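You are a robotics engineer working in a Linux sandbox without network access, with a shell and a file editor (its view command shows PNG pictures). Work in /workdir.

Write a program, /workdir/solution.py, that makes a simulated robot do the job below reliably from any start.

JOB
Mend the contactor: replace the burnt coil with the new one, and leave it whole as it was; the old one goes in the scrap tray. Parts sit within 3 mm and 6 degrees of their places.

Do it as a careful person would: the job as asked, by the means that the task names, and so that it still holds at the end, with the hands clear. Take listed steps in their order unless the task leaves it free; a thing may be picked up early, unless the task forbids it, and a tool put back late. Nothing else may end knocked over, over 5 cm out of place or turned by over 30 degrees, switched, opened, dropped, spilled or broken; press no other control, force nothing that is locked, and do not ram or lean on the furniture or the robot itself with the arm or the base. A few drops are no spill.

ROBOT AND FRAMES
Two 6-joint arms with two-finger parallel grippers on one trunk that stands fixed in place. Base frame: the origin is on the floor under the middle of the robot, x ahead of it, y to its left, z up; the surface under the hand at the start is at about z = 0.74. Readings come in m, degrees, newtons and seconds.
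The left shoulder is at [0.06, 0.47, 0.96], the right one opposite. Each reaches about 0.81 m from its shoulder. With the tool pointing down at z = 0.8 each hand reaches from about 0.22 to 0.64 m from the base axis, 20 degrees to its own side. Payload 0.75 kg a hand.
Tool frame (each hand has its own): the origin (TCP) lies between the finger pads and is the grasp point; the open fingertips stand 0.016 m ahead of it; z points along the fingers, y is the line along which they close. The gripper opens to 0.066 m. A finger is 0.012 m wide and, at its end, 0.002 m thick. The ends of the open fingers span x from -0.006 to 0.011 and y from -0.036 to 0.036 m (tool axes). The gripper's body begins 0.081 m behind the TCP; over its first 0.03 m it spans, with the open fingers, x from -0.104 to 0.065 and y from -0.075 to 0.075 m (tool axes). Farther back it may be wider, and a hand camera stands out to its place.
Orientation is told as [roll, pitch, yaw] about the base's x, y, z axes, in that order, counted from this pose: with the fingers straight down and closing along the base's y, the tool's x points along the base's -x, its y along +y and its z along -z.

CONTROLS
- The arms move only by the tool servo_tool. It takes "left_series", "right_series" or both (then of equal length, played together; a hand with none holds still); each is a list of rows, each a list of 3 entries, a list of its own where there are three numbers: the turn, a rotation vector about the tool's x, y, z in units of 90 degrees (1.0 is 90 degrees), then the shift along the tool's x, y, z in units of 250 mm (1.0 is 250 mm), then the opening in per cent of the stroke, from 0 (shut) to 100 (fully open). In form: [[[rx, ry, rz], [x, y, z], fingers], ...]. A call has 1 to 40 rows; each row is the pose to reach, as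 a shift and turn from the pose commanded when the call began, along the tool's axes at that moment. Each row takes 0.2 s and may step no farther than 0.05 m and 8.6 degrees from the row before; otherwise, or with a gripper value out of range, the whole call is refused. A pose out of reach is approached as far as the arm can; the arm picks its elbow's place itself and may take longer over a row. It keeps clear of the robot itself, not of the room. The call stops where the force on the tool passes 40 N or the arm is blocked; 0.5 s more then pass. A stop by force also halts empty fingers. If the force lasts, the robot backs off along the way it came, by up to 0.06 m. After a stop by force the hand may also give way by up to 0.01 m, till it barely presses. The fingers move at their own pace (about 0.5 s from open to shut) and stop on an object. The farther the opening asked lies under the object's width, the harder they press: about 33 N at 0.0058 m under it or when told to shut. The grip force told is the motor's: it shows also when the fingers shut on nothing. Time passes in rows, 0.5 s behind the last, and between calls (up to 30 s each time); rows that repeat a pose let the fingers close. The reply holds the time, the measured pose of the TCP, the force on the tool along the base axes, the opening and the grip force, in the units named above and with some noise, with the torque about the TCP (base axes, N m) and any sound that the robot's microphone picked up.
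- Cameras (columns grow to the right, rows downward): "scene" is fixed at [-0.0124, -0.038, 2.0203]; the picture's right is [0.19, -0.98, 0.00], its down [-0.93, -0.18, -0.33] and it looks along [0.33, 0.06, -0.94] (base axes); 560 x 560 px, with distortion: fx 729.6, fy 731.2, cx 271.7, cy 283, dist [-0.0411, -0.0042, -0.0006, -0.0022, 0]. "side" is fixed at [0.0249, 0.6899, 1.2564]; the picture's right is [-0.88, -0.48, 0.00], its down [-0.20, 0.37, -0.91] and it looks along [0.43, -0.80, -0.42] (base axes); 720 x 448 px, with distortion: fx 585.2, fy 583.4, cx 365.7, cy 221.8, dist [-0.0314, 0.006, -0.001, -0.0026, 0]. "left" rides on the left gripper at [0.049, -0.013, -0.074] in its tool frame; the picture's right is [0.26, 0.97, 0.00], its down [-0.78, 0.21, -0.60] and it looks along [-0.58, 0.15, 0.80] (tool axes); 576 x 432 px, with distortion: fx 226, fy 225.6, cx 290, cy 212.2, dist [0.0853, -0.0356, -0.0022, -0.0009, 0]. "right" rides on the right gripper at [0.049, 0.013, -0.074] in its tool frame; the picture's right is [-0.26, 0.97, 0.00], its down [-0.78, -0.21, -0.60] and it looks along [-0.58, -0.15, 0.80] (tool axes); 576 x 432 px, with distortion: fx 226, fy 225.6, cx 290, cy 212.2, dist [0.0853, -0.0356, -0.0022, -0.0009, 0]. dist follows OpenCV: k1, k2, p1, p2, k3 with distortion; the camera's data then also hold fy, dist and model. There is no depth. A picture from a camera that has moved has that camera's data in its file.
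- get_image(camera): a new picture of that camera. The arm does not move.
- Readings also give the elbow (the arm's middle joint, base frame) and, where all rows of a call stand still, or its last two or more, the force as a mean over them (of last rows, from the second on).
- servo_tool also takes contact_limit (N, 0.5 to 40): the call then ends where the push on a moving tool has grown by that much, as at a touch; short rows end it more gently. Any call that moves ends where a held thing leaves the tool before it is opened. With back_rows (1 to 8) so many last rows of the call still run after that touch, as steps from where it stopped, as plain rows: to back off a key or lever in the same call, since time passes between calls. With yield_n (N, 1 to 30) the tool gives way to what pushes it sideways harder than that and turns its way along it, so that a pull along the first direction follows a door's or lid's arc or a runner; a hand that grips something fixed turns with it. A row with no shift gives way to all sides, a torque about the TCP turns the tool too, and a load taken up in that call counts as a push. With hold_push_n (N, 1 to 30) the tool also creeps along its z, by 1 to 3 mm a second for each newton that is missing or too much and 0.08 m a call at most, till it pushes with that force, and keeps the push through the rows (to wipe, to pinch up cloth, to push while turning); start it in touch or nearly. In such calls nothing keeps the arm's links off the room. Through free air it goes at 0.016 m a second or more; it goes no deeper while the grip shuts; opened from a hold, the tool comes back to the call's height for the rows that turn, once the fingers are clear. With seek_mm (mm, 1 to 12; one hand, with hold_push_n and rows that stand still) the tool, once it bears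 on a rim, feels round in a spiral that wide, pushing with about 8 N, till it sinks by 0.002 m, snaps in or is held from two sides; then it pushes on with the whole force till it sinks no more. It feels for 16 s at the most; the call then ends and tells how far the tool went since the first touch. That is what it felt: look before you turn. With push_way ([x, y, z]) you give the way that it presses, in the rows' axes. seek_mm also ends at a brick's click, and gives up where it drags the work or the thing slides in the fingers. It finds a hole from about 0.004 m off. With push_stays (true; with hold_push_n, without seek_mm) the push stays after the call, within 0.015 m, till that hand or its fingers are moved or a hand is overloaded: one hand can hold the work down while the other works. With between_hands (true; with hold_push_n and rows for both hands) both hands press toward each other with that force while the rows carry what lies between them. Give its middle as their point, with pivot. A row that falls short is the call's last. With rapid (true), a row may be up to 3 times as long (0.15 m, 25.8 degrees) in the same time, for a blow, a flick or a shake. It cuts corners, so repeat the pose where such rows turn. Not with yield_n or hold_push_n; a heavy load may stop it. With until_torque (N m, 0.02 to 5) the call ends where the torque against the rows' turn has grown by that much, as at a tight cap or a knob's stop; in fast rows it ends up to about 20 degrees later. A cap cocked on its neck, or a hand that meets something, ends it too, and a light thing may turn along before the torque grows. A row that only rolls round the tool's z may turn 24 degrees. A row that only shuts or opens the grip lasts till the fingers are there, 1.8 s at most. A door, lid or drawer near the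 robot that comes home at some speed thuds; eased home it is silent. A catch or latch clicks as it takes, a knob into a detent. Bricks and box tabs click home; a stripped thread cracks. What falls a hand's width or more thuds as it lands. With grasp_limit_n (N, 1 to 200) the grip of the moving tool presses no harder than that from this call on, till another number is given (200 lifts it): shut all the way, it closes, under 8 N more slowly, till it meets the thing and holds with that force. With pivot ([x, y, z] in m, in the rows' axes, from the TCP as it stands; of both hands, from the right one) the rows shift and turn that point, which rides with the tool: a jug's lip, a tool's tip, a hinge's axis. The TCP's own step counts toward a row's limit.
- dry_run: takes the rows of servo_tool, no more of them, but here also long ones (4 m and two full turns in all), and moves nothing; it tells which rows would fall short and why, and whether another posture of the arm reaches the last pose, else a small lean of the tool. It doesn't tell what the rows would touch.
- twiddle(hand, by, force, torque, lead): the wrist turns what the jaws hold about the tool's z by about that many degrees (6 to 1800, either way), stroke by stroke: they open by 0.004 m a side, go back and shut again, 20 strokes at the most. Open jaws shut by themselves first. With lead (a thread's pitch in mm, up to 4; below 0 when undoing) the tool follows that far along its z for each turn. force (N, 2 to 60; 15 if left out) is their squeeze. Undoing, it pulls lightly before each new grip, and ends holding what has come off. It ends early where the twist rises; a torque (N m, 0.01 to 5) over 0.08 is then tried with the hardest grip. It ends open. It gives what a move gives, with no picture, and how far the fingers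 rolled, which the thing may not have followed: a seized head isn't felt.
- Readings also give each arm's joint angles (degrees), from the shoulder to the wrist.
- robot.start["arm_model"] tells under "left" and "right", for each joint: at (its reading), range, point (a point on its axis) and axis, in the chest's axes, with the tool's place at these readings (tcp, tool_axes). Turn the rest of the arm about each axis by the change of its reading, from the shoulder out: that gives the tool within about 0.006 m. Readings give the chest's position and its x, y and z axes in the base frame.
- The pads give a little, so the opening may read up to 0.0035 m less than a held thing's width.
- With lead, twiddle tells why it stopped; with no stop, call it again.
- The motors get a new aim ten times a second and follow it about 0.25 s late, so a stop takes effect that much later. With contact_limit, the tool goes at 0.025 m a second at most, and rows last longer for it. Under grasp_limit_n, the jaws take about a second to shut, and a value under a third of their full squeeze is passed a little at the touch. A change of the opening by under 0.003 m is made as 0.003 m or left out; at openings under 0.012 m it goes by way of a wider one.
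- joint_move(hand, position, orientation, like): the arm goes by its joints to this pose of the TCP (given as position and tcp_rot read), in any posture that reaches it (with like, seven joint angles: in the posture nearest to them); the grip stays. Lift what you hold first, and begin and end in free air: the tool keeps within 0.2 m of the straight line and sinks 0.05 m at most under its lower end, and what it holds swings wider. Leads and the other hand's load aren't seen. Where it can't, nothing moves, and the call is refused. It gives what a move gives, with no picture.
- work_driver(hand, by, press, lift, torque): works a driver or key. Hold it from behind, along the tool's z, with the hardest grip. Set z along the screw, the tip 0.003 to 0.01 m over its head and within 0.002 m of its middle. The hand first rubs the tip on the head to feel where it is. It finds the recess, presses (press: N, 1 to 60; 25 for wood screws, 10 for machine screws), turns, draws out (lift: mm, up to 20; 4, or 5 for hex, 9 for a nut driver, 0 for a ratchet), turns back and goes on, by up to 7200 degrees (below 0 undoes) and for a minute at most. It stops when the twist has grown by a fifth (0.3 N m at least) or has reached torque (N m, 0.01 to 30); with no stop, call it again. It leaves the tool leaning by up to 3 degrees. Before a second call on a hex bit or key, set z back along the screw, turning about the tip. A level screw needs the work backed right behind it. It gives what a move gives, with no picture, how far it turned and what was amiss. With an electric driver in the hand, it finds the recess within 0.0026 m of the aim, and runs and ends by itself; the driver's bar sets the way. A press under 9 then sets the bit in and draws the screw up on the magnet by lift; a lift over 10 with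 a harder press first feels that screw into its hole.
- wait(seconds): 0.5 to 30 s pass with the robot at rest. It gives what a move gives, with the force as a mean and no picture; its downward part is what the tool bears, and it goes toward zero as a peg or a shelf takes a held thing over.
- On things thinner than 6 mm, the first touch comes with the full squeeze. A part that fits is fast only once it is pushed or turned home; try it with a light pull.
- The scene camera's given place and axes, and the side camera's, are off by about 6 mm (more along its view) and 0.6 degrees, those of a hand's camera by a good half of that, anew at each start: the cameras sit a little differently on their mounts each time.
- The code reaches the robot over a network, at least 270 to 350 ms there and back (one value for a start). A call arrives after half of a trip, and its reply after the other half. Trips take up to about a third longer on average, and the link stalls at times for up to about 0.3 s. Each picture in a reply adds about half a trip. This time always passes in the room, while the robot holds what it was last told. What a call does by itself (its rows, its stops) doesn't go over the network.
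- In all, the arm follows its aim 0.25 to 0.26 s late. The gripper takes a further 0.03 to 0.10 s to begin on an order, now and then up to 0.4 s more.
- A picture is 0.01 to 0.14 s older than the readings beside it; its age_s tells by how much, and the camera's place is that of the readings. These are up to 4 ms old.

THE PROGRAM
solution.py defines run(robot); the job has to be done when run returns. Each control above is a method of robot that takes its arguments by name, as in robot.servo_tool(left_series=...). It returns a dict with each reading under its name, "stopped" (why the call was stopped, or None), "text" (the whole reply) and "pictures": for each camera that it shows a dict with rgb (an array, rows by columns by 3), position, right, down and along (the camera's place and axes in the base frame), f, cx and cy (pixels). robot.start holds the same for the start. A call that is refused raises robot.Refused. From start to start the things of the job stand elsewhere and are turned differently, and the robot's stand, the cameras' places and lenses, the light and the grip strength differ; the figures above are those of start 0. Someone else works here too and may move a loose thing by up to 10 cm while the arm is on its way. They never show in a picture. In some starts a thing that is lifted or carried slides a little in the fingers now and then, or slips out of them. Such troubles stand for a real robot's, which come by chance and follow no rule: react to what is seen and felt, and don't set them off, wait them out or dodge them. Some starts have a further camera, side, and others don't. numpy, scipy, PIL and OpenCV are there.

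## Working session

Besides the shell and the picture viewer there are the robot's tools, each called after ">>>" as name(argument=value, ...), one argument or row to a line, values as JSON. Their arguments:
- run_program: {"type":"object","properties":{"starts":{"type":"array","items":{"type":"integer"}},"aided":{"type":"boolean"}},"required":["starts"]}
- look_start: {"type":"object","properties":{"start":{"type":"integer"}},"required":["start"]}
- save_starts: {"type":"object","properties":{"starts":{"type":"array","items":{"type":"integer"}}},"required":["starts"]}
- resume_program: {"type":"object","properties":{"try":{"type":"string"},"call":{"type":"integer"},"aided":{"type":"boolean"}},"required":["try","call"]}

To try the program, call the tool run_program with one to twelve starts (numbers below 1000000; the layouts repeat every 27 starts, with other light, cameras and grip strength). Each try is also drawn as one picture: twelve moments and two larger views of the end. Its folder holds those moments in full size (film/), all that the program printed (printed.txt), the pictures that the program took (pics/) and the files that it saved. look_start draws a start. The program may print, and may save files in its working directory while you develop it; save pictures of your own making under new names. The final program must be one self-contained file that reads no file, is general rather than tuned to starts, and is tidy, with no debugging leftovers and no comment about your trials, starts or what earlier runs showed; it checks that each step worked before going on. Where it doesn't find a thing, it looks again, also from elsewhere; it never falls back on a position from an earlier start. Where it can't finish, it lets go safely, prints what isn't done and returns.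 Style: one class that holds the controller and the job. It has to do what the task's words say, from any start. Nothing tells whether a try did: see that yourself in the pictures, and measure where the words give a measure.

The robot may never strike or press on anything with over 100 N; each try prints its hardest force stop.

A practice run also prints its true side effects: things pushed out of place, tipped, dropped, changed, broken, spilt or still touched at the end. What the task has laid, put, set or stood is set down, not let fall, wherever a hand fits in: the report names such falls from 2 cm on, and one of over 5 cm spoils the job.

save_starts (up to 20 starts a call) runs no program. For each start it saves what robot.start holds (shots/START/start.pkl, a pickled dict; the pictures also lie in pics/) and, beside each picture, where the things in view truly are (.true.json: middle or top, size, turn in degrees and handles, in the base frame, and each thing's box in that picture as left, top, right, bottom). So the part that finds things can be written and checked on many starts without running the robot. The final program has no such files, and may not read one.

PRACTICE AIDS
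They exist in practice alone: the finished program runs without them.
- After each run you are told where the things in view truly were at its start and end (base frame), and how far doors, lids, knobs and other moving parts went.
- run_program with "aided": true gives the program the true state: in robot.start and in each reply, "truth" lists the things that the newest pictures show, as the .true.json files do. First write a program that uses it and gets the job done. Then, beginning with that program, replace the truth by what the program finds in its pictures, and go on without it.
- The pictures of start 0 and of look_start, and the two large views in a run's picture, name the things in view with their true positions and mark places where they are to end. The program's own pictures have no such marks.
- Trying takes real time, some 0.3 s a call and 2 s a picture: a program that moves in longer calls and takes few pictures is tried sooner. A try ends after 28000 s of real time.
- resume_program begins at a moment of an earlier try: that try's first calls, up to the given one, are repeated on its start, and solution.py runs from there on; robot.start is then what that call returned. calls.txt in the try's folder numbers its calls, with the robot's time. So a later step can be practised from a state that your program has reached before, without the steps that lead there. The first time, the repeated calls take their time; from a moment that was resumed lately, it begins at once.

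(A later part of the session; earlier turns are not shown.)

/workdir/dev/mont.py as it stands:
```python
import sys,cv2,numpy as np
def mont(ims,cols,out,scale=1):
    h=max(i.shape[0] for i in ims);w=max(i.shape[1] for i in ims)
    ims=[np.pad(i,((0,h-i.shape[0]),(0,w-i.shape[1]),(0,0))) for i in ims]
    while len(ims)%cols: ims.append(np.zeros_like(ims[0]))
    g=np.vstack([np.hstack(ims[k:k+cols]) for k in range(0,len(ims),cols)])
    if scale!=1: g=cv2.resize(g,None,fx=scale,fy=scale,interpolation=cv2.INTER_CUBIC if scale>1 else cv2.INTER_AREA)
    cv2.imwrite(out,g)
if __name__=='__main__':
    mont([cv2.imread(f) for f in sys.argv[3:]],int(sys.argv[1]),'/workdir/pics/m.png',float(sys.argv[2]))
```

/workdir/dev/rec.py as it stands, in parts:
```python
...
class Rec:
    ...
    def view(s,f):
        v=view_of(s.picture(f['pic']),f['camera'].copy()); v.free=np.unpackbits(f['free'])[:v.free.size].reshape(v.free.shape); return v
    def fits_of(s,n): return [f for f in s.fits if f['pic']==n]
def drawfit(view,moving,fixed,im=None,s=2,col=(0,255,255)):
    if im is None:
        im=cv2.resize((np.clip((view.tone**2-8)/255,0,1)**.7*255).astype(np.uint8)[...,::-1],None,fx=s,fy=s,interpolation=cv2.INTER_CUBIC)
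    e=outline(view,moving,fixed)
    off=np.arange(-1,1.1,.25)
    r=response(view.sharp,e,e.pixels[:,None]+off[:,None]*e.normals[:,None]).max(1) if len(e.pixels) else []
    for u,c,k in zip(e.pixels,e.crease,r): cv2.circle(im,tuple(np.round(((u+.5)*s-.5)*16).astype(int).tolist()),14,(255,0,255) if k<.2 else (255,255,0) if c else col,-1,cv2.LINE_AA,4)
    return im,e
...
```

```bash
cd /workdir; cat src/b_vision.py; cat dev/hook.py dev/build.sh dev/p4.py dev/p3.py dev/resume.py
```

```text
# ---------------------------------------------------------------- seeing

def disc(radius):
    return cv2.getStructuringElement(cv2.MORPH_ELLIPSE, (2 * radius + 1,) * 2)


def view_of(picture, camera=None):
    """A picture made ready for fitting; camera is its pose, if known better than it is given."""
    if camera is None:
        axes = np.column_stack([picture[key] for key in ("right", "down", "along")])
        camera = pose(Rotation.from_matrix(axes).as_rotvec(), picture["position"])
    rgb = np.asarray(picture["rgb"], np.float32)[..., :3]
    soft = cv2.GaussianBlur(rgb, (0, 0), 1.0) + 4
    greenness = np.log(soft[..., 1] ** 2 / (soft[..., 0] * soft[..., 2]))
    green = (greenness > 0.3) & (soft[..., 1] > np.maximum(soft[..., 0], 70))
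    if green.mean() > 0.02:
        rgb = rgb * (np.array(COLOURS["mat"]) / np.median(rgb[green], 0)).astype(np.float32)
    tone = np.sqrt(rgb + 8)
    view = SimpleNamespace(camera=camera, tone=tone, free=np.ones(rgb.shape[:2], np.uint8),
                           focal=np.array([picture["f"], picture.get("fy", picture["f"])]),
                           centre=np.array([picture["cx"], picture["cy"]]),
                           dist=np.array(picture.get("dist", np.zeros(5)), float))
    for key, blur in (("sharp", 0.7), ("blunt", 1.3)):
        smooth = cv2.GaussianBlur(tone, (0, 0), blur)
        slopes = [cv2.Sobel(smooth, -1, i, 1 - i, scale=1 / 8) for i in (1, 0)]
        steep = norm(np.dstack(slopes)) + 1e-6
        broad = cv2.morphologyEx(steep, cv2.MORPH_OPEN, disc(round(3 * blur + 0.5)))  # soft shadows
        setattr(view, key, [slope * (1 - broad / steep)[..., None] for slope in slopes])
    return view


def project(view, points):
    local = (points - view.camera[:3, 3]) @ view.camera[:3, :3]
    x, y = np.moveaxis(local[..., :2] / np.maximum(local[..., 2:], MM), -1, 0)
    k1, k2, p1, p2, k3 = view.dist
    r = np.minimum(x * x + y * y, 3.0)
    scale = 1 + r * (k1 + r * (k2 + r * k3))
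    bent = np.stack([x * scale + 2 * p1 * x * y + p2 * (r + 2 * x * x),
                     y * scale + 2 * p2 * x * y + p1 * (r + 2 * y * y)], -1)
    return np.clip(bent * view.focal + view.centre, -5000, 5000)


def ground_point(view, pixel, height):
    lens = np.array([[view.focal[0], 0, view.centre[0]], [0, view.focal[1], view.centre[1]], UP])
    flat = cv2.undistortPoints(np.array([[pixel]], float), lens, view.dist).ravel()
    ray = view.camera[:3, :3] @ np.append(flat, 1)
    return view.camera[:3, 3] + ray * (height - view.camera[2, 3]) / ray[2]


def sample(image, pixels):
    """The picture's values at a 2-D array of pixel positions; zero outside it."""
    return cv2.remap(image, pixels.astype(np.float32), None, cv2.INTER_LINEAR)


def in_sight(view, pixels):
    inside = ((pixels > 3) & (pixels < np.array(view.free.shape[::-1]) - 4)).all(-1)
    column, row = np.moveaxis((pixels * inside[..., None]).round().astype(int), -1, 0)
    return inside & (view.free[row, column] > 0)


def fill_hull(image, pixels, value):
    hull = cv2.convexHull(pixels.round().astype(np.int32))
    cv2.fillConvexPoly(image, hull, value)


def trace(eye, rays, things):
    """How far along each ray (1 is its length) the first thing lies, and that thing's tone."""
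    depth, tone = np.full(len(rays), np.inf), np.tile(TONES["mat"], (len(rays), 1))
    for name, at in things.items():
        shape = BODIES[name]
        to_middle = middle_of(name, at) - eye
        near = np.flatnonzero(norm(np.cross(rays, to_middle)) < 1.05 * norm(shape.half) * norm(rays))
        start, ways = (eye - at[:3, 3]) @ at[:3, :3], (rays[near] @ at[:3, :3])[:, None] + 1e-12
        a, b = (shape.low - start) / ways, (shape.high - start) / ways
        enter, leave = np.minimum(a, b).max(2), np.maximum(a, b).min(2)
        enter[(enter > leave) | (enter < 0)] = np.inf
        first = enter.min(1) < depth[near]
        depth[near[first]] = enter.min(1)[first]
        tone[near[first]] = shape.tones[enter.argmin(1)[first]]
    return depth, tone


def edges_at(view, points, ways, before, after):
    """Edge points in the picture, with the changes of tone that may show across each."""
    pixels = project(view, points)
    along = project(view, points + ways * MM) - pixels
    normals = along[:, ::-1] * [-1, 1] / (norm(along)[:, None] + 1e-9)
    crease = norm(after - before) < 1.5
    step = np.where(crease[:, None], 1, after - before)
    hue = step - step.mean(1, keepdims=True)  # holds under any shade or glare
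    shiny = crease | (before == TONES["iron"]).all(1) | (after == TONES["iron"]).all(1)
    steps = np.stack([step, np.where(norm(hue)[:, None] > 0.8, hue, step)]
                     + [np.where(shiny[:, None], grey, step) for grey in (-1, 1)], 2)
    return SimpleNamespace(points=points, pixels=pixels, normals=normals, crease=crease, ways=ways,
                           steps=(steps / np.linalg.norm(steps, axis=1, keepdims=True)).astype(np.float32),
                           weights=np.minimum(norm(along), 2) * np.where(crease, 0.35, 1))


def outline(view, moving, fixed):
    """The edges of the moving things that the view should show."""
    things, eye = {**fixed, **moving}, view.camera[:3, 3]
    points = np.vstack([apply(at, BODIES[name].points) for name, at in moving.items()])
    ways = np.vstack([BODIES[name].ways @ at[:3, :3].T for name, at in moving.items()])
    seen = np.flatnonzero(in_sight(view, project(view, points)))
    rays = points[seen] - eye
    clear = (1 - trace(eye, rays, things)[0]) * norm(rays) < 0.5 * MM
    seen, rays = seen[clear], rays[clear]
    across = np.cross(rays, ways[seen])
    across *= (norm(rays) / (norm(across) + 1e-9) / view.focal[0])[:, None]
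    beside = rays + np.multiply.outer([-1.6, -0.3, 0.3, 1.6], across)
    tones = trace(eye, beside.reshape(-1, 3), things)[1].reshape(4, -1, 3)
    plain = (norm(tones[3] - tones[0]) < 1.5) == (norm(tones[2] - tones[1]) < 1.5)
    return edges_at(view, points[seen[plain]], ways[seen[plain]], tones[0, plain], tones[3, plain])


def response(slopes, edges, pixels, pick=slice(None)):
    """How strongly the picture shows each edge (rows) at each of several pixels (columns)."""
    across = sum(sample(slope, pixels) * edges.normals[pick, None, i, None].astype(np.float32)
                 for i, slope in enumerate(slopes))
    return (across @ edges.steps[pick]).max(2)


def spread(at, turns, shifts):
    """Twists that tell how unsure a pose is, by the errors about and along its axes."""
    spins = at[:3, :3].T * np.array(turns)[:, None] * DEG
    slides = at[:3, :3].T * np.array(shifts)[:, None] * MM
    return np.block([[spins, np.cross(at[:3, 3], spins)], [np.zeros((3, 3)), slides]])


def twisted(twist, point):
    return shift(np.cross(twist[..., :3], point) + twist[..., 3:]) @ about(point, twist[..., :3])


def flow(view, points, twists):
    """Pixel motion of the points (n x 2 x k) for one unit of each twist."""
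    speeds = np.cross(twists[:, None, :3], points) + twists[:, None, 3:]
    return np.moveaxis(project(view, points + 0.01 * speeds) - project(view, points), 0, -1) * 100


def scan(view, edges, twists, tries):
    """Rough matches of the edges within their spread, as (evidence, amount of each twist)."""
    total = np.cumsum(edges.weights)
    pick = np.searchsorted(total, np.linspace(0, total[-1], 162)[1:-1])
    points = edges.points[pick]
    motion = flow(view, points, twists)
    drift = motion.mean(0)
    to_shift = np.linalg.pinv(drift)
    reach = np.clip(2.5 * norm(drift), 3, 50)
    axes = [np.arange(-np.ceil(r / 2), np.ceil(r / 2) + 1) * 2 for r in reach]
    shifts = np.stack(np.meshgrid(*axes), -1).reshape(-1, 2)
    slid = np.swapaxes(motion @ to_shift @ shifts.T, 1, 2)
    draws = np.random.default_rng(0).normal(size=(tries, len(twists)))
    draws[0] = 0
    matches = []
    for amounts in draws - draws @ drift.T @ to_shift.T:
        pixels = project(view, apply(twisted(amounts @ twists, points.mean(0)), points))
        shown = np.clip(response(view.blunt, edges, pixels[:, None] + slid, pick) / 0.5, 0, 1).mean(0)
        moves = amounts + shifts @ to_shift.T
        evidence = shown - 0.25 - 0.005 * (moves ** 2).sum(1)
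        matches.append((evidence.max() * total[-1], moves[evidence.argmax()]))
    return matches


def refine(view, edges_for, twists, amounts, point):
    """Pull the edges onto the picture's; edges_for gives them for a correction of the pose."""
    for radius in (5, 3, 2, 1.5):
        edges = edges_for(twisted(amounts @ twists, point))
        if len(edges.points) < 12:
            return None
        offsets = np.arange(-radius - 0.5, radius + 0.6, 0.25)
        shown = response(view.sharp, edges,
                         edges.pixels[:, None] + offsets[:, None] * edges.normals[:, None])
        shown, offsets, before, after = shown[:, 1:-1], offsets[1:-1], shown[:, :-2], shown[:, 2:]
        peaks = (shown >= before) & (shown > after)
        appeal = peaks * np.sqrt(np.clip(shown, 0, 1)) * np.exp(-(offsets / radius) ** 2)
        best = np.arange(len(shown)), appeal.argmax(1)
        gaps = offsets[best[1]]
        strength = np.clip((shown[best] - 0.08) / 0.3, 0, 1) * (appeal[best] > 0)
        motion = np.einsum("ni,nik->nk", edges.normals, flow(view, edges.points, twists))
        change = np.zeros(len(twists))
        for _ in range(8):
            trust = edges.weights * strength / (1 + ((gaps - motion @ change) * 4 / radius) ** 2)
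            change = np.linalg.solve((motion.T * trust) @ motion + 3 * np.eye(len(twists)),
                                     (motion.T * trust) @ gaps - 3 * amounts)
        amounts = amounts + change
    matched = strength * np.clip(2.5 - 2 * np.abs(gaps - motion @ change), 0, 1)
    score = np.average(matched, weights=edges.weights)
    return SimpleNamespace(correction=twisted(amounts @ twists, point), score=score,
                           size=edges.weights.sum(), surprise=norm(amounts),
                           evidence=(score - 0.4) * edges.weights.sum() - amounts @ amounts)


def best_match(view, models, twists, tries):
    """The best fit among several models, each a function that gives edges for a correction."""
    rough = []
    for index, edges_for in enumerate(models):
        edges = edges_for(np.eye(4))
        if len(edges.points) >= 12:
            rough += [(evidence, index, amounts, edges.points.mean(0))
                      for evidence, amounts in scan(view, edges, twists, tries)]
    fits = []
    for _, index, amounts, point in sorted(rough, key=lambda match: -match[0])[:3 + len(rough) // 12]:
        found = refine(view, models[index], twists, amounts, point)
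        if found:
            found.index = index
            fits.append(found)
    return max(fits, key=lambda found: found.evidence, default=None)


def fit(view, guesses, fixed, twists, tries):
    """Fit things to the view. Each guess holds the poses of things that move as one."""
    def moved(guess, correction):
        return {name: correction @ at for name, at in guess.items()}

    models = [lambda correction, guess=guess: outline(view, moved(guess, correction), fixed)
              for guess in guesses]
    found = best_match(view, models, twists, tries)
    if found:
        found.poses = moved(guesses[found.index], found.correction)
    return found


def colour_map(view):
    """The name of the nearest known colour at each pixel, whatever its shading."""
    tone = cv2.GaussianBlur(view.tone, (0, 0), 0.7)
    misses = []
    for known in TONES.values():
        shade = tone @ known / (known @ known)
        misses.append(norm(tone - shade[..., None] * known) + 4 * np.maximum(np.abs(shade - 1) - 0.1, 0))
    return np.array(list(TONES))[np.argmin(misses, 0)]


def silhouette(view, things, margin):
    mask = np.zeros(view.free.shape, np.uint8)
    for name, at in things.items():
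        for box in corners(BODIES[name].low, BODIES[name].high):
            fill_hull(mask, project(view, apply(at, box)), 1)
    return cv2.dilate(mask, np.ones((2 * margin + 1,) * 2, np.uint8)) > 0


def sightings(view, name, others, count):
    """Places on the table where the view shows the thing's colours in the midst of the mat."""
    shape, colours = BODIES[name], colour_map(view)
    like = np.isin(colours, shape.colours) & ~silhouette(view, others, 1) & (view.free > 0)
    distance = norm(ground_point(view, view.centre, TABLE) - view.camera[:3, 3])
    size = np.sqrt(shape.half[0] * shape.half[1]) * view.focal[0] / distance
    inner, outer = (cv2.GaussianBlur(like.astype(np.float32), (0, 0), k * size) for k in (0.6, 1.6))
    around = cv2.GaussianBlur(np.isin(colours, ("mat", "shade")).astype(np.float32), (0, 0), 1.6 * size)
    appeal = (inner - outer) * around
    places = []
    for _ in range(count):
        _, top, _, pixel = cv2.minMaxLoc(appeal)
        if top < 0.01:
            break
        places.append(ground_point(view, pixel, TABLE + 1.5 * shape.half[2]) * [1, 1, 0] + TABLE * UP)
        cv2.circle(appeal, pixel, int(1.5 * size), 0, -1)
    return places




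# ================================================================= development hooks
import pickle, time, traceback, sys
np.set_printoptions(suppress=True, precision=2, linewidth=200)
VERBOSE = 1
_fit = fit
_state = dict(n=0, robot=None)
def _t(): return _state['m'].reading['time']
def fit(view, guesses, fixed, twists, tries):
    f = _fit(view, guesses, fixed, twists, tries)
    _state['fits'].append(dict(pic=_state['n'] - 1, camera=view.camera.copy(), guesses=guesses, fixed=fixed, twists=twists, tries=tries, free=np.packbits(view.free), found=f and dict(poses=f.poses, score=f.score)))
    if f:
        n = list(f.poses)[0]; g = guesses[f.index][n]
        print(f'   fit p{_state["n"]-1} {list(f.poses)} s={f.score:.2f} n={f.size:.0f} u={f.surprise:.1f} d={(middle_of(n, f.poses[n]) - middle_of(n, g)) * 1000} r={rotvec_of(f.correction) / DEG}')
    else: print('   fit none', list(guesses[0]))
    return f
class Proxy:
    def __init__(s, robot): s.r = robot; s.start = robot.start; s.Refused = robot.Refused; s.log = []
    def __getattr__(s, name):
        def call(**kw):
            o = getattr(s.r, name)(**kw)
            if name == 'get_image':
                _state['n'] += 1
                q = dict(o); q['pictures'] = {k: dict(p, rgb=None) for k, p in o['pictures'].items()}
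                s.log.append((name, kw, q))
                if 'truth' in o: s.truth = o['truth']
            else: s.log.append((name, kw, o))
            return o
        return call
import zlib, base64
def snap(m, what, *a):
    _state['states'][len(m.robot.log)] = (what, a and a[0], zlib.compress(pickle.dumps(dict(arms=[vars(x) for x in m.arms], args=a, rest={k: v for k, v in vars(m).items() if k not in ('robot', 'arms', 'reading')}))))
class Dev(Mender):
    def advance(s, *a): snap(s, 'advance', *a); return Mender.advance(s, *a)
    def insert(s, arm, *a): snap(s, 'insert', arm.holds, arm.side, *a); return Mender.insert(s, arm, *a)
    def recover(s, *a): snap(s, 'recover'); return Mender.recover(s, *a)
    def follow(s, arm, path, free=True):
        q0 = arm.angles; f0 = arm.trim.copy(); l0 = arm.aim - q0; by = sys._getframe(1).f_code.co_name
        try: Mender.follow(s, arm, path, free)
        finally:
            q1 = arm.angles; qg = path[-1]; e = (s.tool(arm) - s.tool(arm, qg))[:3, 3] * 1000
            _state['moves'].append(dict(side=arm.side, q0=q0, q1=q1, qg=qg, f0=f0, l0=l0, l1=arm.aim - q1, free=free, n=len(path), e=e, F=s.reading[arm.side + '_wrist_force'], by=by, t=_t()))
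            if VERBOSE > 1: print(f'     mv t={_t():.0f} {by} n={len(path)} z={(s.tool(arm)[2,3]-TABLE)*1000:.1f} e={e} want={(qg-q0)/DEG} miss={(q1-qg)/DEG} F={s.reading[arm.side+"_wrist_force"]}')
    def command(s, arm, aims):
        try: Mender.command(s, arm, aims)
        finally:
            if s.reading.get('heard') or s.reading['stopped']: print(f'  t={_t():.0f} call {len(s.robot.log)} HEARD {s.reading.get("heard")} STOP {s.reading["stopped"]} F={s.reading[arm.side+"_wrist_force"]} w={s.width(arm)*1000:.1f}')
    def see_grip(s, arm, view, *a):
        g = arm.grip; Mender.see_grip(s, arm, view, *a); d = (arm.grip - g)[:3, 3] * 1000; r = rotvec_of(arm.grip @ inverse(g)) / DEG
        if norm(d) > 1.5 or norm(r) > 1.5: print(f'  t={_t():.0f} p{_state["n"]-1} grip moved {d} {r}')
    def calibrate(s, arm, picture):
        Mender.calibrate(s, arm, picture)
        if VERBOSE > 1: print('   mount', arm.side, round(arm.mount_score, 2), arm.mount[:3, 3] * 1000)
    def plan(s, name, where):
        r = Mender.plan(s, name, where)
        arm, g, goal, via = r; a, b = s.things[name] @ g, goal @ g
        d = lambda t: f'{t[:3,3]*1000} lean {np.arcsin(t[2,0])/-DEG:.0f} span {norm(t[:3,3]-arm.lengths[2]*t[:3,2]-arm.shoulder):.3f} roll {s.joints(arm,t)[5]/DEG:.0f}'
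        print(f't={_t():.0f} call {len(s.robot.log)} p{_state["n"]} PLAN {name}->{where} {arm.side} via={via} up={s.things[name][2,:3].round(1)}>{goal[2,:3].round()} from {d(a)} to {d(b)}')
        return r
    def search(s, view, name, *a):
        r = Mender.search(s, view, name, *a)
        print(f'  t={_t():.0f} p{_state["n"]-1} SEARCH {name}', *[f'{f.score:.2f}/{f.size:.0f} {middle_of(name, f.at)[:2]*1000} up={f.at[2,:3].round()};' for f in r]); return r
    def set_fingers(s, arm, o):
        Mender.set_fingers(s, arm, o)
        if o == 0: print(f'  t={_t():.0f} grip {s.width(arm)*1000:.1f} F={s.reading[arm.side+"_wrist_force"]} skew={rotvec_of(arm.skew)/DEG} off={arm.offset*1000}')
    def line_up(s, arm, seat, *a):
        Mender.line_up(s, arm, seat, *a); m = inverse(seat) @ s.tool(arm) @ arm.grip
        print(f'  t={_t():.0f} p{_state["n"]-1} entered {m[:3,3]*1000} {rotvec_of(m)/DEG}')
    def descend(s, arm, goal, *a):
        r = Mender.descend(s, arm, goal, *a)
        print(f'  t={_t():.0f} descend touch={r} e={(s.tool(arm)-goal)[:3,3]*1000} F={s.reading[arm.side+"_wrist_force"]}')
        return r
    def sink(s, arm, seat):
        r = Mender.sink(s, arm, seat); m = inverse(seat) @ s.tool(arm) @ arm.grip
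        print(f'  t={_t():.0f} sunk {r} {m[:3,3]*1000} {rotvec_of(m)/DEG}'); return r
    def see_seated(s, arm, name, *a, **k):
        Mender.see_seated(s, arm, name, *a, **k); m = inverse(s.seat_of(name)) @ s.things[name]
        print(f'  t={_t():.0f} SEATED? {name} {m[:3,3]*1000} {rotvec_of(m)/DEG}')
def run(robot):
    p = Proxy(robot); _state.update(n=0, fits=[], moves=[], states={}); m = _state['m'] = _state.get('cls', Dev)(p)
    import io, contextlib; buf = io.StringIO()
    with contextlib.redirect_stdout(buf):
        try: m.mend()
        except Exception: print('CRASH', traceback.format_exc())
        print('END t', _t(), 'calls', len(p.log), 'pics', _state['n'], 'cpu', round(time.process_time()))
    if type(robot).__name__ != 'Offline': open('log.txt', 'w').write(buf.getvalue())
    print('\n'.join([l[:90] for l in buf.getvalue().split('\n') if l.startswith(('Trouble', 'Not done', 'END', 'CRASH')) or 'snap' in l][-7:]))
    if type(robot).__name__ != 'Offline': pickle.dump(dict(start=robot.start, log=p.log, fits=_state['fits'], moves=_state['moves'], states=_state['states']), open('record.pkl', 'wb'))

def resumed(robot, blob):
    p = Proxy(robot); _state.update(n=0, fits=[], moves=[], states={}); d = pickle.loads(zlib.decompress(base64.b64decode(blob)))
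    m = _state['m'] = Dev.__new__(Dev); vars(m).update(d['rest']); m.robot, m.reading = p, robot.start
    m.arms = [SimpleNamespace(**x) for x in d['arms']]
    return m, d['args']
def finish(m):
    print('END t', _t(), 'calls', len(m.robot.log), 'pics', _state['n'], 'cpu', round(time.process_time()))
    pickle.dump(dict(start=m.robot.start, log=m.robot.log, fits=_state['fits'], moves=_state['moves'], states=_state['states']), open('record.pkl', 'wb'))
#!/bin/bash
cd /workdir; cat src/a_geometry.py src/b_vision.py src/c_hand.py src/d_job.py > core.py
if [ "$1" = final ]; then cp core.py solution.py; else cat core.py dev/hook.py | sed "s/^VERBOSE = 1/VERBOSE = ${1:-1}/" > solution.py; fi
python3 -m py_compile solution.py && wc -l core.py
exec(open('/workdir/dev/p3.py').read().split("if __name__")[0])
R=pickle.load(open(f'/workdir/runs/020_start43/record.pkl','rb'))
ks=[k for k,v in R['states'].items() if v[0]=='recover'];d=pickle.loads(zlib.decompress(R['states'][ks[-1]][2]))
m=Mender.__new__(Mender);vars(m).update(d['rest']);m.arms=[SimpleNamespace(**x) for x in d['arms']]
at=m.lost['armature'];print(at);m.things['armature']=at
g=grasps_of('armature');g=g[np.minimum((at@g)[:,2,2],g[:,2,2])<-.5]
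for arm in m.arms:
    c=m.efforts(arm,'armature',at[None],g)[0];t=at@g
    span=norm(t[:,:3,3]-arm.offset-.2*t[:,:3,2]-arm.shoulder);k=np.argsort(span)[:3]
    print(arm.side,np.isfinite(c).sum(),span[k],np.arccos(-t[k,2,2])/DEG)
    k=np.flatnonzero((span<.57)&(t[:,2,2]<-.55)&(abs(t[:,2,1])<.4))
    for i in k[::4]: print(round(span[i],3),round(np.arcsin(t[i,2,0])/-DEG),(m.joints(arm,t[i])/DEG).round(),c[i],clearance(m.ground(0,'armature'),t[i],hand_points(.031,0)))
im=np.clip((m.ground(0)-TABLE)*2500,0,255).astype(np.uint8);im=cv2.merge([im,np.maximum(im,m.mat*np.uint8(70)),im])
cv2.imwrite('/workdir/pics/m.png',cv2.resize(im.T[1].T[80:600,50:400].T[::-1,::-1],None,fx=1.6,fy=1.6))
import sys,pickle,zlib,time
exec(open('/workdir/core.py').read())
np.set_printoptions(suppress=True,precision=2,linewidth=200)
def load(run,pick):
    R=pickle.load(open(f'/workdir/runs/{run}/record.pkl','rb'))
    k=[k for k,v in R['states'].items() if v[:2]==pick][-1]
    d=pickle.loads(zlib.decompress(R['states'][k][2]))
    m=Mender.__new__(Mender);m.lost={};vars(m).update(d['rest']);m.arms=[SimpleNamespace(**x) for x in d['arms']]
    return m
def P(m,name,where):
    try: return SimpleNamespace(name=name,**dict(zip(('arm','grasp','goal','where'),m.plan(name,where))))
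    except RuntimeError: return None
def show(m,name,mv):
    d=lambda t:f'{np.arcsin(t[2,0])/-DEG:.0f}/{norm(t[:3,3]-mv.arm.lengths[2]*t[:3,2]-mv.arm.shoulder)*1000:.0f}'
    return f' | {mv.name[:3]} {mv.arm.side[0]} {d(m.things[mv.name]@mv.grasp)}>{d(mv.goal@mv.grasp)} {mv.where} up={mv.goal[2,:3].round().astype(int)}'
if __name__=='__main__':
    m=load('016_start14',('recover',()))
    for n in ('armature','carrier'): print(m.things[n][:2,3],np.arctan2(m.things[n][1,0],m.things[n][0,0])/DEG)
    mv=P(m,'armature','seat');print(mv and show(m,'armature',mv))
    rng=np.random.default_rng(0)
    for run in ('016_start16','016_start21'):
      for name in ('new coil','armature','carrier','cover'):
        for face in (1,3,5):
            m=load(run,('advance',name))
            m.things.pop(name,None)
            for n in ['new coil','armature','carrier','cover'][['new coil','armature','carrier','cover'].index(name)+1:]: assert not m.is_seated(n)
            spots,c=m.free_spots(name,rests_of(name)[face]);i=rng.choice(np.argsort(c)[:len(c)//2]);m.things[name]=spots[i]
            out=f'{name} {face} {spots[i][:2,3]*1000}';t0=time.time()
            for k in range(5):
                mv=P(m,name,'seat')
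                if not mv: out+=' FAIL';break
                out+=show(m,name,mv);m.things[name]=mv.goal
                if mv.where=='seat':break
            print(out,round(time.time()-t0))
    import resource; print('MB',resource.getrusage(0).ru_maxrss/1000)
# usage: resume.py RUN CALL test.py [verbose]; without CALL lists the snapshots
import sys,pickle,base64,subprocess
d=pickle.load(open(f'/workdir/runs/{sys.argv[1]}/record.pkl','rb'))['states']
if len(sys.argv)<3: print({k:v[:2] for k,v in d.items()});sys.exit()
subprocess.run(['/workdir/dev/build.sh',(sys.argv+['1'])[4]])
open('/workdir/solution.py','a').write(f'\nBLOB={base64.b64encode(d[int(sys.argv[2])][2])!r}\n'+open(sys.argv[3]).read())
```

```bash
cd /workdir; cp -r src src_v020; cat dev/ed.py; grep -h "Trouble" runs/01[5-9]_*/log.txt runs/020_*/log.txt | sed 's/[0-9]\+//g' | sort | uniq -c | sort -rn | head -30; cat dev/log.sh; dev/log.sh '020_start43' 170 | grep -v "fit " | tail -40
```

```text
class Ed:
    def __init__(s,p): s.p='/workdir/'+p; s.s=open(s.p).read()
    def __enter__(s): return s
    def __exit__(s,t,*a):
        if t is None: open(s.p,'w').write(s.s)
    def rep(s,a,b,n=1):
        assert s.s.count(a)==n or n==0 and a in s.s,(a,s.s.count(a))
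        s.s=s.s.replace(a,b)
    def between(s,a,b,new):
        i=s.s.index(a);j=s.s.index(b,i);s.s=s.s[:i]+new+s.s[j:]
     23 Trouble: a pose is out of reach.
     12 Trouble: the armature can't be taken as it lies.
      9 Trouble: there is no way to move the armature.
      4 Trouble: the carrier is not where it was expected.
      4 Trouble: stopped in row  (left hand): the force on the tool passed its limit at  N (the readings are from after the stop); the commanded pose is now the measured one.
      3 Trouble: the new coil left the fingers.
      3 Trouble: stopped in row  (right hand): the force on the tool passed its limit at  N (the readings are from after the stop); the commanded pose is now the measured one.
      2 Trouble: the carrier left the fingers.
      2 Trouble: the armature left the fingers.
      2 Trouble: the armature is not where it was expected.
      1 Trouble: the tray is not where it was expected.
      1 Trouble: the new coil is not where it was expected.
      1 Trouble: the cover left the fingers.
      1 Trouble: the cover does not go in.
      1 Trouble: the carrier does not let the fingers down beside it.
      1 Trouble: the burnt coil left the fingers.
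      1 Trouble: the burnt coil is not where it was expected.
#!/bin/bash
for r in /workdir/runs/$1; do echo == $r; f=$r/log.txt; [ -f $f ] || f=$r/printed.txt; grep -v "mv t" $f | grep -v "   fit" | grep -v "   mount" | cut -c1-${2:-170}; done
  t=246 descend touch=True e=[ 1.1   0.67 40.41] F=[-18.1, -22.4, 13.5]
  t=257 descend touch=True e=[0.7  0.07 9.01] F=[-7.4, -8.6, 13.2]
  t=257 sunk True [0.6  0.07 1.01] [0.   0.15 0.17]
  t=262 SEATED? new coil [0.38 0.34 0.32] [0.02 0.   0.07]
Trouble: the armature can't be taken as it lies.
  t=279 p23 SEARCH armature 0.74/76 [518.16 140.19] up=[0. 0. 1.]; 0.35/79 [ 578.28 -187.89] up=[0. 0. 1.]; 0.33/77 [563.4 212.6] up=[0. 0. 1.];
  t=284 p24 SEARCH armature 0.94/173 [520.67 142.07] up=[-1.  0.  0.]; 0.93/173 [520.68 142.03] up=[-1.  0.  0.]; 0.84/103 [575.65 216.88] up=[ 0. -1.  0.];
Trouble: the armature can't be taken as it lies.
  t=302 p25 SEARCH armature 0.76/76 [518.13 140.3 ] up=[0. 0. 1.]; 0.33/74 [581.08 210.5 ] up=[0. 0. 1.]; 0.34/79 [ 577.42 -187.95] up=[0. 0. 1.];
  t=307 p26 SEARCH armature 0.95/172 [520.36 141.78] up=[-1.  0.  0.]; 0.94/172 [520.33 141.76] up=[-1.  0.  0.]; 0.83/101 [576.76 216.87] up=[ 0. -1.  0.];
Trouble: the armature can't be taken as it lies.
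  t=324 p27 SEARCH armature 0.73/76 [517.93 140.41] up=[0. 0. 1.]; 0.35/77 [ 587.47 -169.42] up=[0. 0. 1.]; 0.29/77 [563.39 212.7 ] up=[0. 0. 1.];
  t=329 p28 SEARCH armature 0.93/171 [520.21 141.81] up=[-1.  0.  0.]; 0.92/171 [520.31 141.7 ] up=[-1.  0.  0.]; 0.84/98 [575.35 216.73] up=[ 0. -1.  0.];
Trouble: the armature can't be taken as it lies.
  t=346 p29 SEARCH armature 0.76/76 [518.13 140.28] up=[0. 0. 1.]; 0.35/79 [ 577.68 -187.88] up=[0. 0. 1.]; 0.31/74 [580.26 208.47] up=[0. 0. 1.];
  t=351 p30 SEARCH armature 0.93/171 [520.52 141.62] up=[-1.  0.  0.]; 0.93/171 [520.48 141.63] up=[-1.  0.  0.]; 0.84/101 [575.19 216.7 ] up=[ 0. -1.  0.];
Trouble: the armature can't be taken as it lies.
  t=367 p31 SEARCH armature 0.70/76 [518.11 140.1 ] up=[0. 0. 1.]; 0.35/79 [ 577.14 -187.96] up=[0. 0. 1.]; 0.32/76 [579.24 208.71] up=[0. 0. 1.];
  t=372 p32 SEARCH armature 0.93/168 [520.77 141.54] up=[-1.  0.  0.]; 0.92/168 [520.79 141.48] up=[-1.  0.  0.]; 0.83/96 [575.96 216.7 ] up=[ 0. -1.  0.];
Trouble: the armature can't be taken as it lies.
  t=387 p33 SEARCH armature 0.70/76 [518.16 140.22] up=[0. 0. 1.]; 0.36/79 [ 577.28 -187.99] up=[0. 0. 1.]; 0.32/77 [563.57 211.57] up=[0. 0. 1.];
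  t=393 p34 SEARCH armature 0.90/171 [520.45 141.83] up=[-1.  0.  0.]; 0.91/171 [520.47 141.84] up=[-1.  0.  0.]; 0.84/99 [575.69 216.97] up=[ 0. -1.  0.];
Trouble: the armature can't be taken as it lies.
  t=408 p35 SEARCH armature 0.72/76 [518.07 140.17] up=[0. 0. 1.]; 0.35/83 [ 581.76 -167.75] up=[0. 0. 1.]; 0.33/77 [563.46 212.35] up=[0. 0. 1.];
  t=413 p36 SEARCH armature 0.90/171 [520.61 141.34] up=[-1.  0.  0.]; 0.70/139 [574.12 338.48] up=[0. 0. 1.]; 0.70/70 [576.95 207.58] up=[ 0. -1.  0.];
Trouble: the armature can't be taken as it lies.
  t=430 p37 SEARCH armature 0.76/76 [517.96 140.36] up=[0. 0. 1.]; 0.36/79 [ 578.28 -187.96] up=[0. 0. 1.]; 0.33/74 [580.31 210.02] up=[0. 0. 1.];
  t=436 p38 SEARCH armature 0.91/170 [520.74 141.63] up=[-1.  0.  0.]; 0.64/152 [559.88 340.88] up=[0. 0. 1.]; 0.81/92 [576.01 216.96] up=[ 0. -1.  0.];
Trouble: the armature can't be taken as it lies.
  t=452 p39 SEARCH armature 0.70/76 [518.4  140.23] up=[0. 0. 1.]; 0.34/77 [ 588.45 -169.53] up=[0. 0. 1.]; 0.31/77 [563.34 211.34] up=[0. 0. 1.];
  t=458 p40 SEARCH armature 0.90/172 [520.9  141.35] up=[-1.  0.  0.]; 0.90/171 [521.07 141.17] up=[-1.  0.  0.]; 0.85/90 [576.01 216.74] up=[ 0. -1.  0.];
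Trouble: the armature can't be taken as it lies.
  t=472 p41 SEARCH armature 0.73/76 [518.18 140.32] up=[0. 0. 1.]; 0.34/79 [ 577.68 -187.92] up=[0. 0. 1.]; 0.30/75 [580.26 208.39] up=[0. 0. 1.];
  t=478 p42 SEARCH armature 0.89/171 [520.82 141.17] up=[-1.  0.  0.]; 0.89/171 [520.91 141.08] up=[-1.  0.  0.]; 0.72/57 [575.54 215.96] up=[ 0. -1.  0.];
Trouble: the armature can't be taken as it lies.
  t=493 p43 SEARCH armature 0.72/76 [518.01 140.46] up=[0. 0. 1.]; 0.35/77 [ 587.53 -169.25] up=[0. 0. 1.]; 0.32/75 [577.74 205.36] up=[0. 0. 1.];
  t=498 p44 SEARCH armature 0.93/173 [520.73 141.52] up=[-1.  0.  0.]; 0.92/173 [520.8  141.41] up=[-1.  0.  0.]; 0.84/92 [576.24 216.75] up=[ 0. -1.  0.];
Trouble: the armature can't be taken as it lies.
Not done: armature to seat, carrier to seat, cover to seat
END t 512.1 calls 225 pics 45 cpu 134
```

```bash
cd /workdir; ls runs/020_start43/pics | head -60 | tr '\n' ' '; cat dev/sh.py; cat dev/rec.py; cat dev/full.py
```

```text
000_left.json 000_left.png 000_right.json 000_right.png 000_scene.json 000_scene.png 000_side.json 000_side.png 004_scene.json 004_scene.png 007_left.json 007_left.png 009_left.json 009_left.png 024_left.json 024_left.png 036_left.json 036_left.png 039_left.json 039_left.png 041_left.json 041_left.png 054_left.json 054_left.png 067_left.json 067_left.png 070_left.json 070_left.png 073_left.json 073_left.png 088_scene.json 088_scene.png 090_left.json 090_left.png 094_right.json 094_right.png 099_right.json 099_right.png 112_right.json 112_right.png 123_right.json 123_right.png 126_right.json 126_right.png 129_right.json 129_right.png 138_right.json 138_right.png 141_right.json 141_right.png 145_right.json 145_right.png 171_right.json 171_right.png 178_scene.json 178_scene.png 180_left.json 180_left.png 186_scene.json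 186_scene.png # usage: sh.py run pic:idx ...
exec(open('/workdir/dev/rec.py').read())
R=Rec(sys.argv[1]);ims=[]
for a in sys.argv[2:]:
    n,k=(list(map(int,a.split(':')))+[0])[:2]; f=R.fits_of(n)[k]; v=R.view(f)
    g=fit(v,f['guesses'],f['fixed'],f['twists'],f['tries'])
    im=crop(v,g.poses,f['fixed']); cv2.putText(im,f'{a} {g.score:.2f}',(5,20),0,.6,(255,255,255),2); ims.append(im)
mont(ims,3 if len(ims)!=4 else 2,'/workdir/pics/m.png')
import sys,pickle,glob,time,json
exec(open('/workdir/core.py').read())
sys.path.insert(0,'/workdir/dev')
from mont import mont
np.set_printoptions(suppress=True,precision=2,linewidth=170)
class Rec:
    def __init__(s,run):
        s.dir=glob.glob(f'/workdir/runs/{run}')[0]; d=pickle.load(open(s.dir+'/record.pkl','rb')); s.__dict__.update(d)
        s.calls=[i for i,c in enumerate(s.log) if c[0]=='get_image']
    def picture(s,n):
        i=s.calls[n]; cam,p=list(s.log[i][2]['pictures'].items())[0]
        if p.get('rgb') is not None: return dict(p,rgb=cv2.imdecode(p['rgb'],1))
        fs=sorted(f for f in glob.glob(s.dir+'/pics/*.png') if not f.split('/')[-1].startswith('000_'))
        fs.sort(key=lambda f:int(f.split('/')[-1].split('_')[0]))
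        return dict(p,rgb=cv2.imread(fs[n])[...,::-1].copy())
    def view(s,f):
        v=view_of(s.picture(f['pic']),f['camera'].copy()); v.free=np.unpackbits(f['free'])[:v.free.size].reshape(v.free.shape); return v
    def fits_of(s,n): return [f for f in s.fits if f['pic']==n]
def drawfit(view,moving,fixed,im=None,s=2,col=(0,255,255)):
    if im is None:
        im=cv2.resize((np.clip((view.tone**2-8)/255,0,1)**.7*255).astype(np.uint8)[...,::-1],None,fx=s,fy=s,interpolation=cv2.INTER_CUBIC)
    e=outline(view,moving,fixed)
    off=np.arange(-1,1.1,.25)
    r=response(view.sharp,e,e.pixels[:,None]+off[:,None]*e.normals[:,None]).max(1) if len(e.pixels) else []
    for u,c,k in zip(e.pixels,e.crease,r): cv2.circle(im,tuple(np.round(((u+.5)*s-.5)*16).astype(int).tolist()),14,(255,0,255) if k<.2 else (255,255,0) if c else col,-1,cv2.LINE_AA,4)
    return im,e
def crop(view,moving,fixed,size=540,pad=14):
    e=outline(view,moving,fixed); lo,hi=e.pixels.min(0)-pad,e.pixels.max(0)+pad; c=(lo+hi)/2; h=(hi-lo).max()/2
    s=max(2,int(size/2/h)+1); im,_=drawfit(view,moving,fixed,s=s)
    return cv2.resize(cv2.getRectSubPix(im,(int(2*h*s),)*2,tuple(((c+.5)*s).tolist())),(size,size),interpolation=cv2.INTER_AREA)
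# usage: full.py run:pic ...
exec(open('/workdir/dev/rec.py').read())
ims=[];C={}
for a in sys.argv[1:]:
    r,n=a.split(':');R=C.setdefault(r,Rec(r));im=R.picture(int(n))['rgb'][...,::-1].copy();im=cv2.resize(im,(576,432));cv2.putText(im,a,(5,20),0,.6,(0,0,255),2);ims.append(im)
mont(ims,3,'/workdir/pics/m.png')
```

```bash
cd /workdir; cat > dev/q4.py <<'E'
exec(open('/workdir/dev/rec.py').read())
R=Rec('020_start43');ims=[]
for n in (36,42):
    im=None
    for f in R.fits_of(n):
        v=R.view(f)
        if f['found']: im,_=drawfit(v,f['found']['poses'],f['fixed'],im,s=2); print(n,f['found']['score'],list(f['found']['poses'].values())[0][:3,3])
    ims.append(im)
cv2.imwrite('/workdir/pics/m.png',cv2.resize(np.hstack(ims),None,fx=.8,fy=.8,interpolation=cv2.INTER_AREA))
E
python3 dev/q4.py
```

```text
36 0.8954930685512006 [0.53 0.14 0.75]
36 0.6970674300899108 [0.58 0.21 0.78]
36 0.6962566184209404 [0.57 0.34 0.75]
42 0.8929220240561174 [0.53 0.14 0.75]
42 0.7223295299511981 [0.58 0.22 0.78]
42 0.894317986134197 [0.53 0.14 0.75]
```

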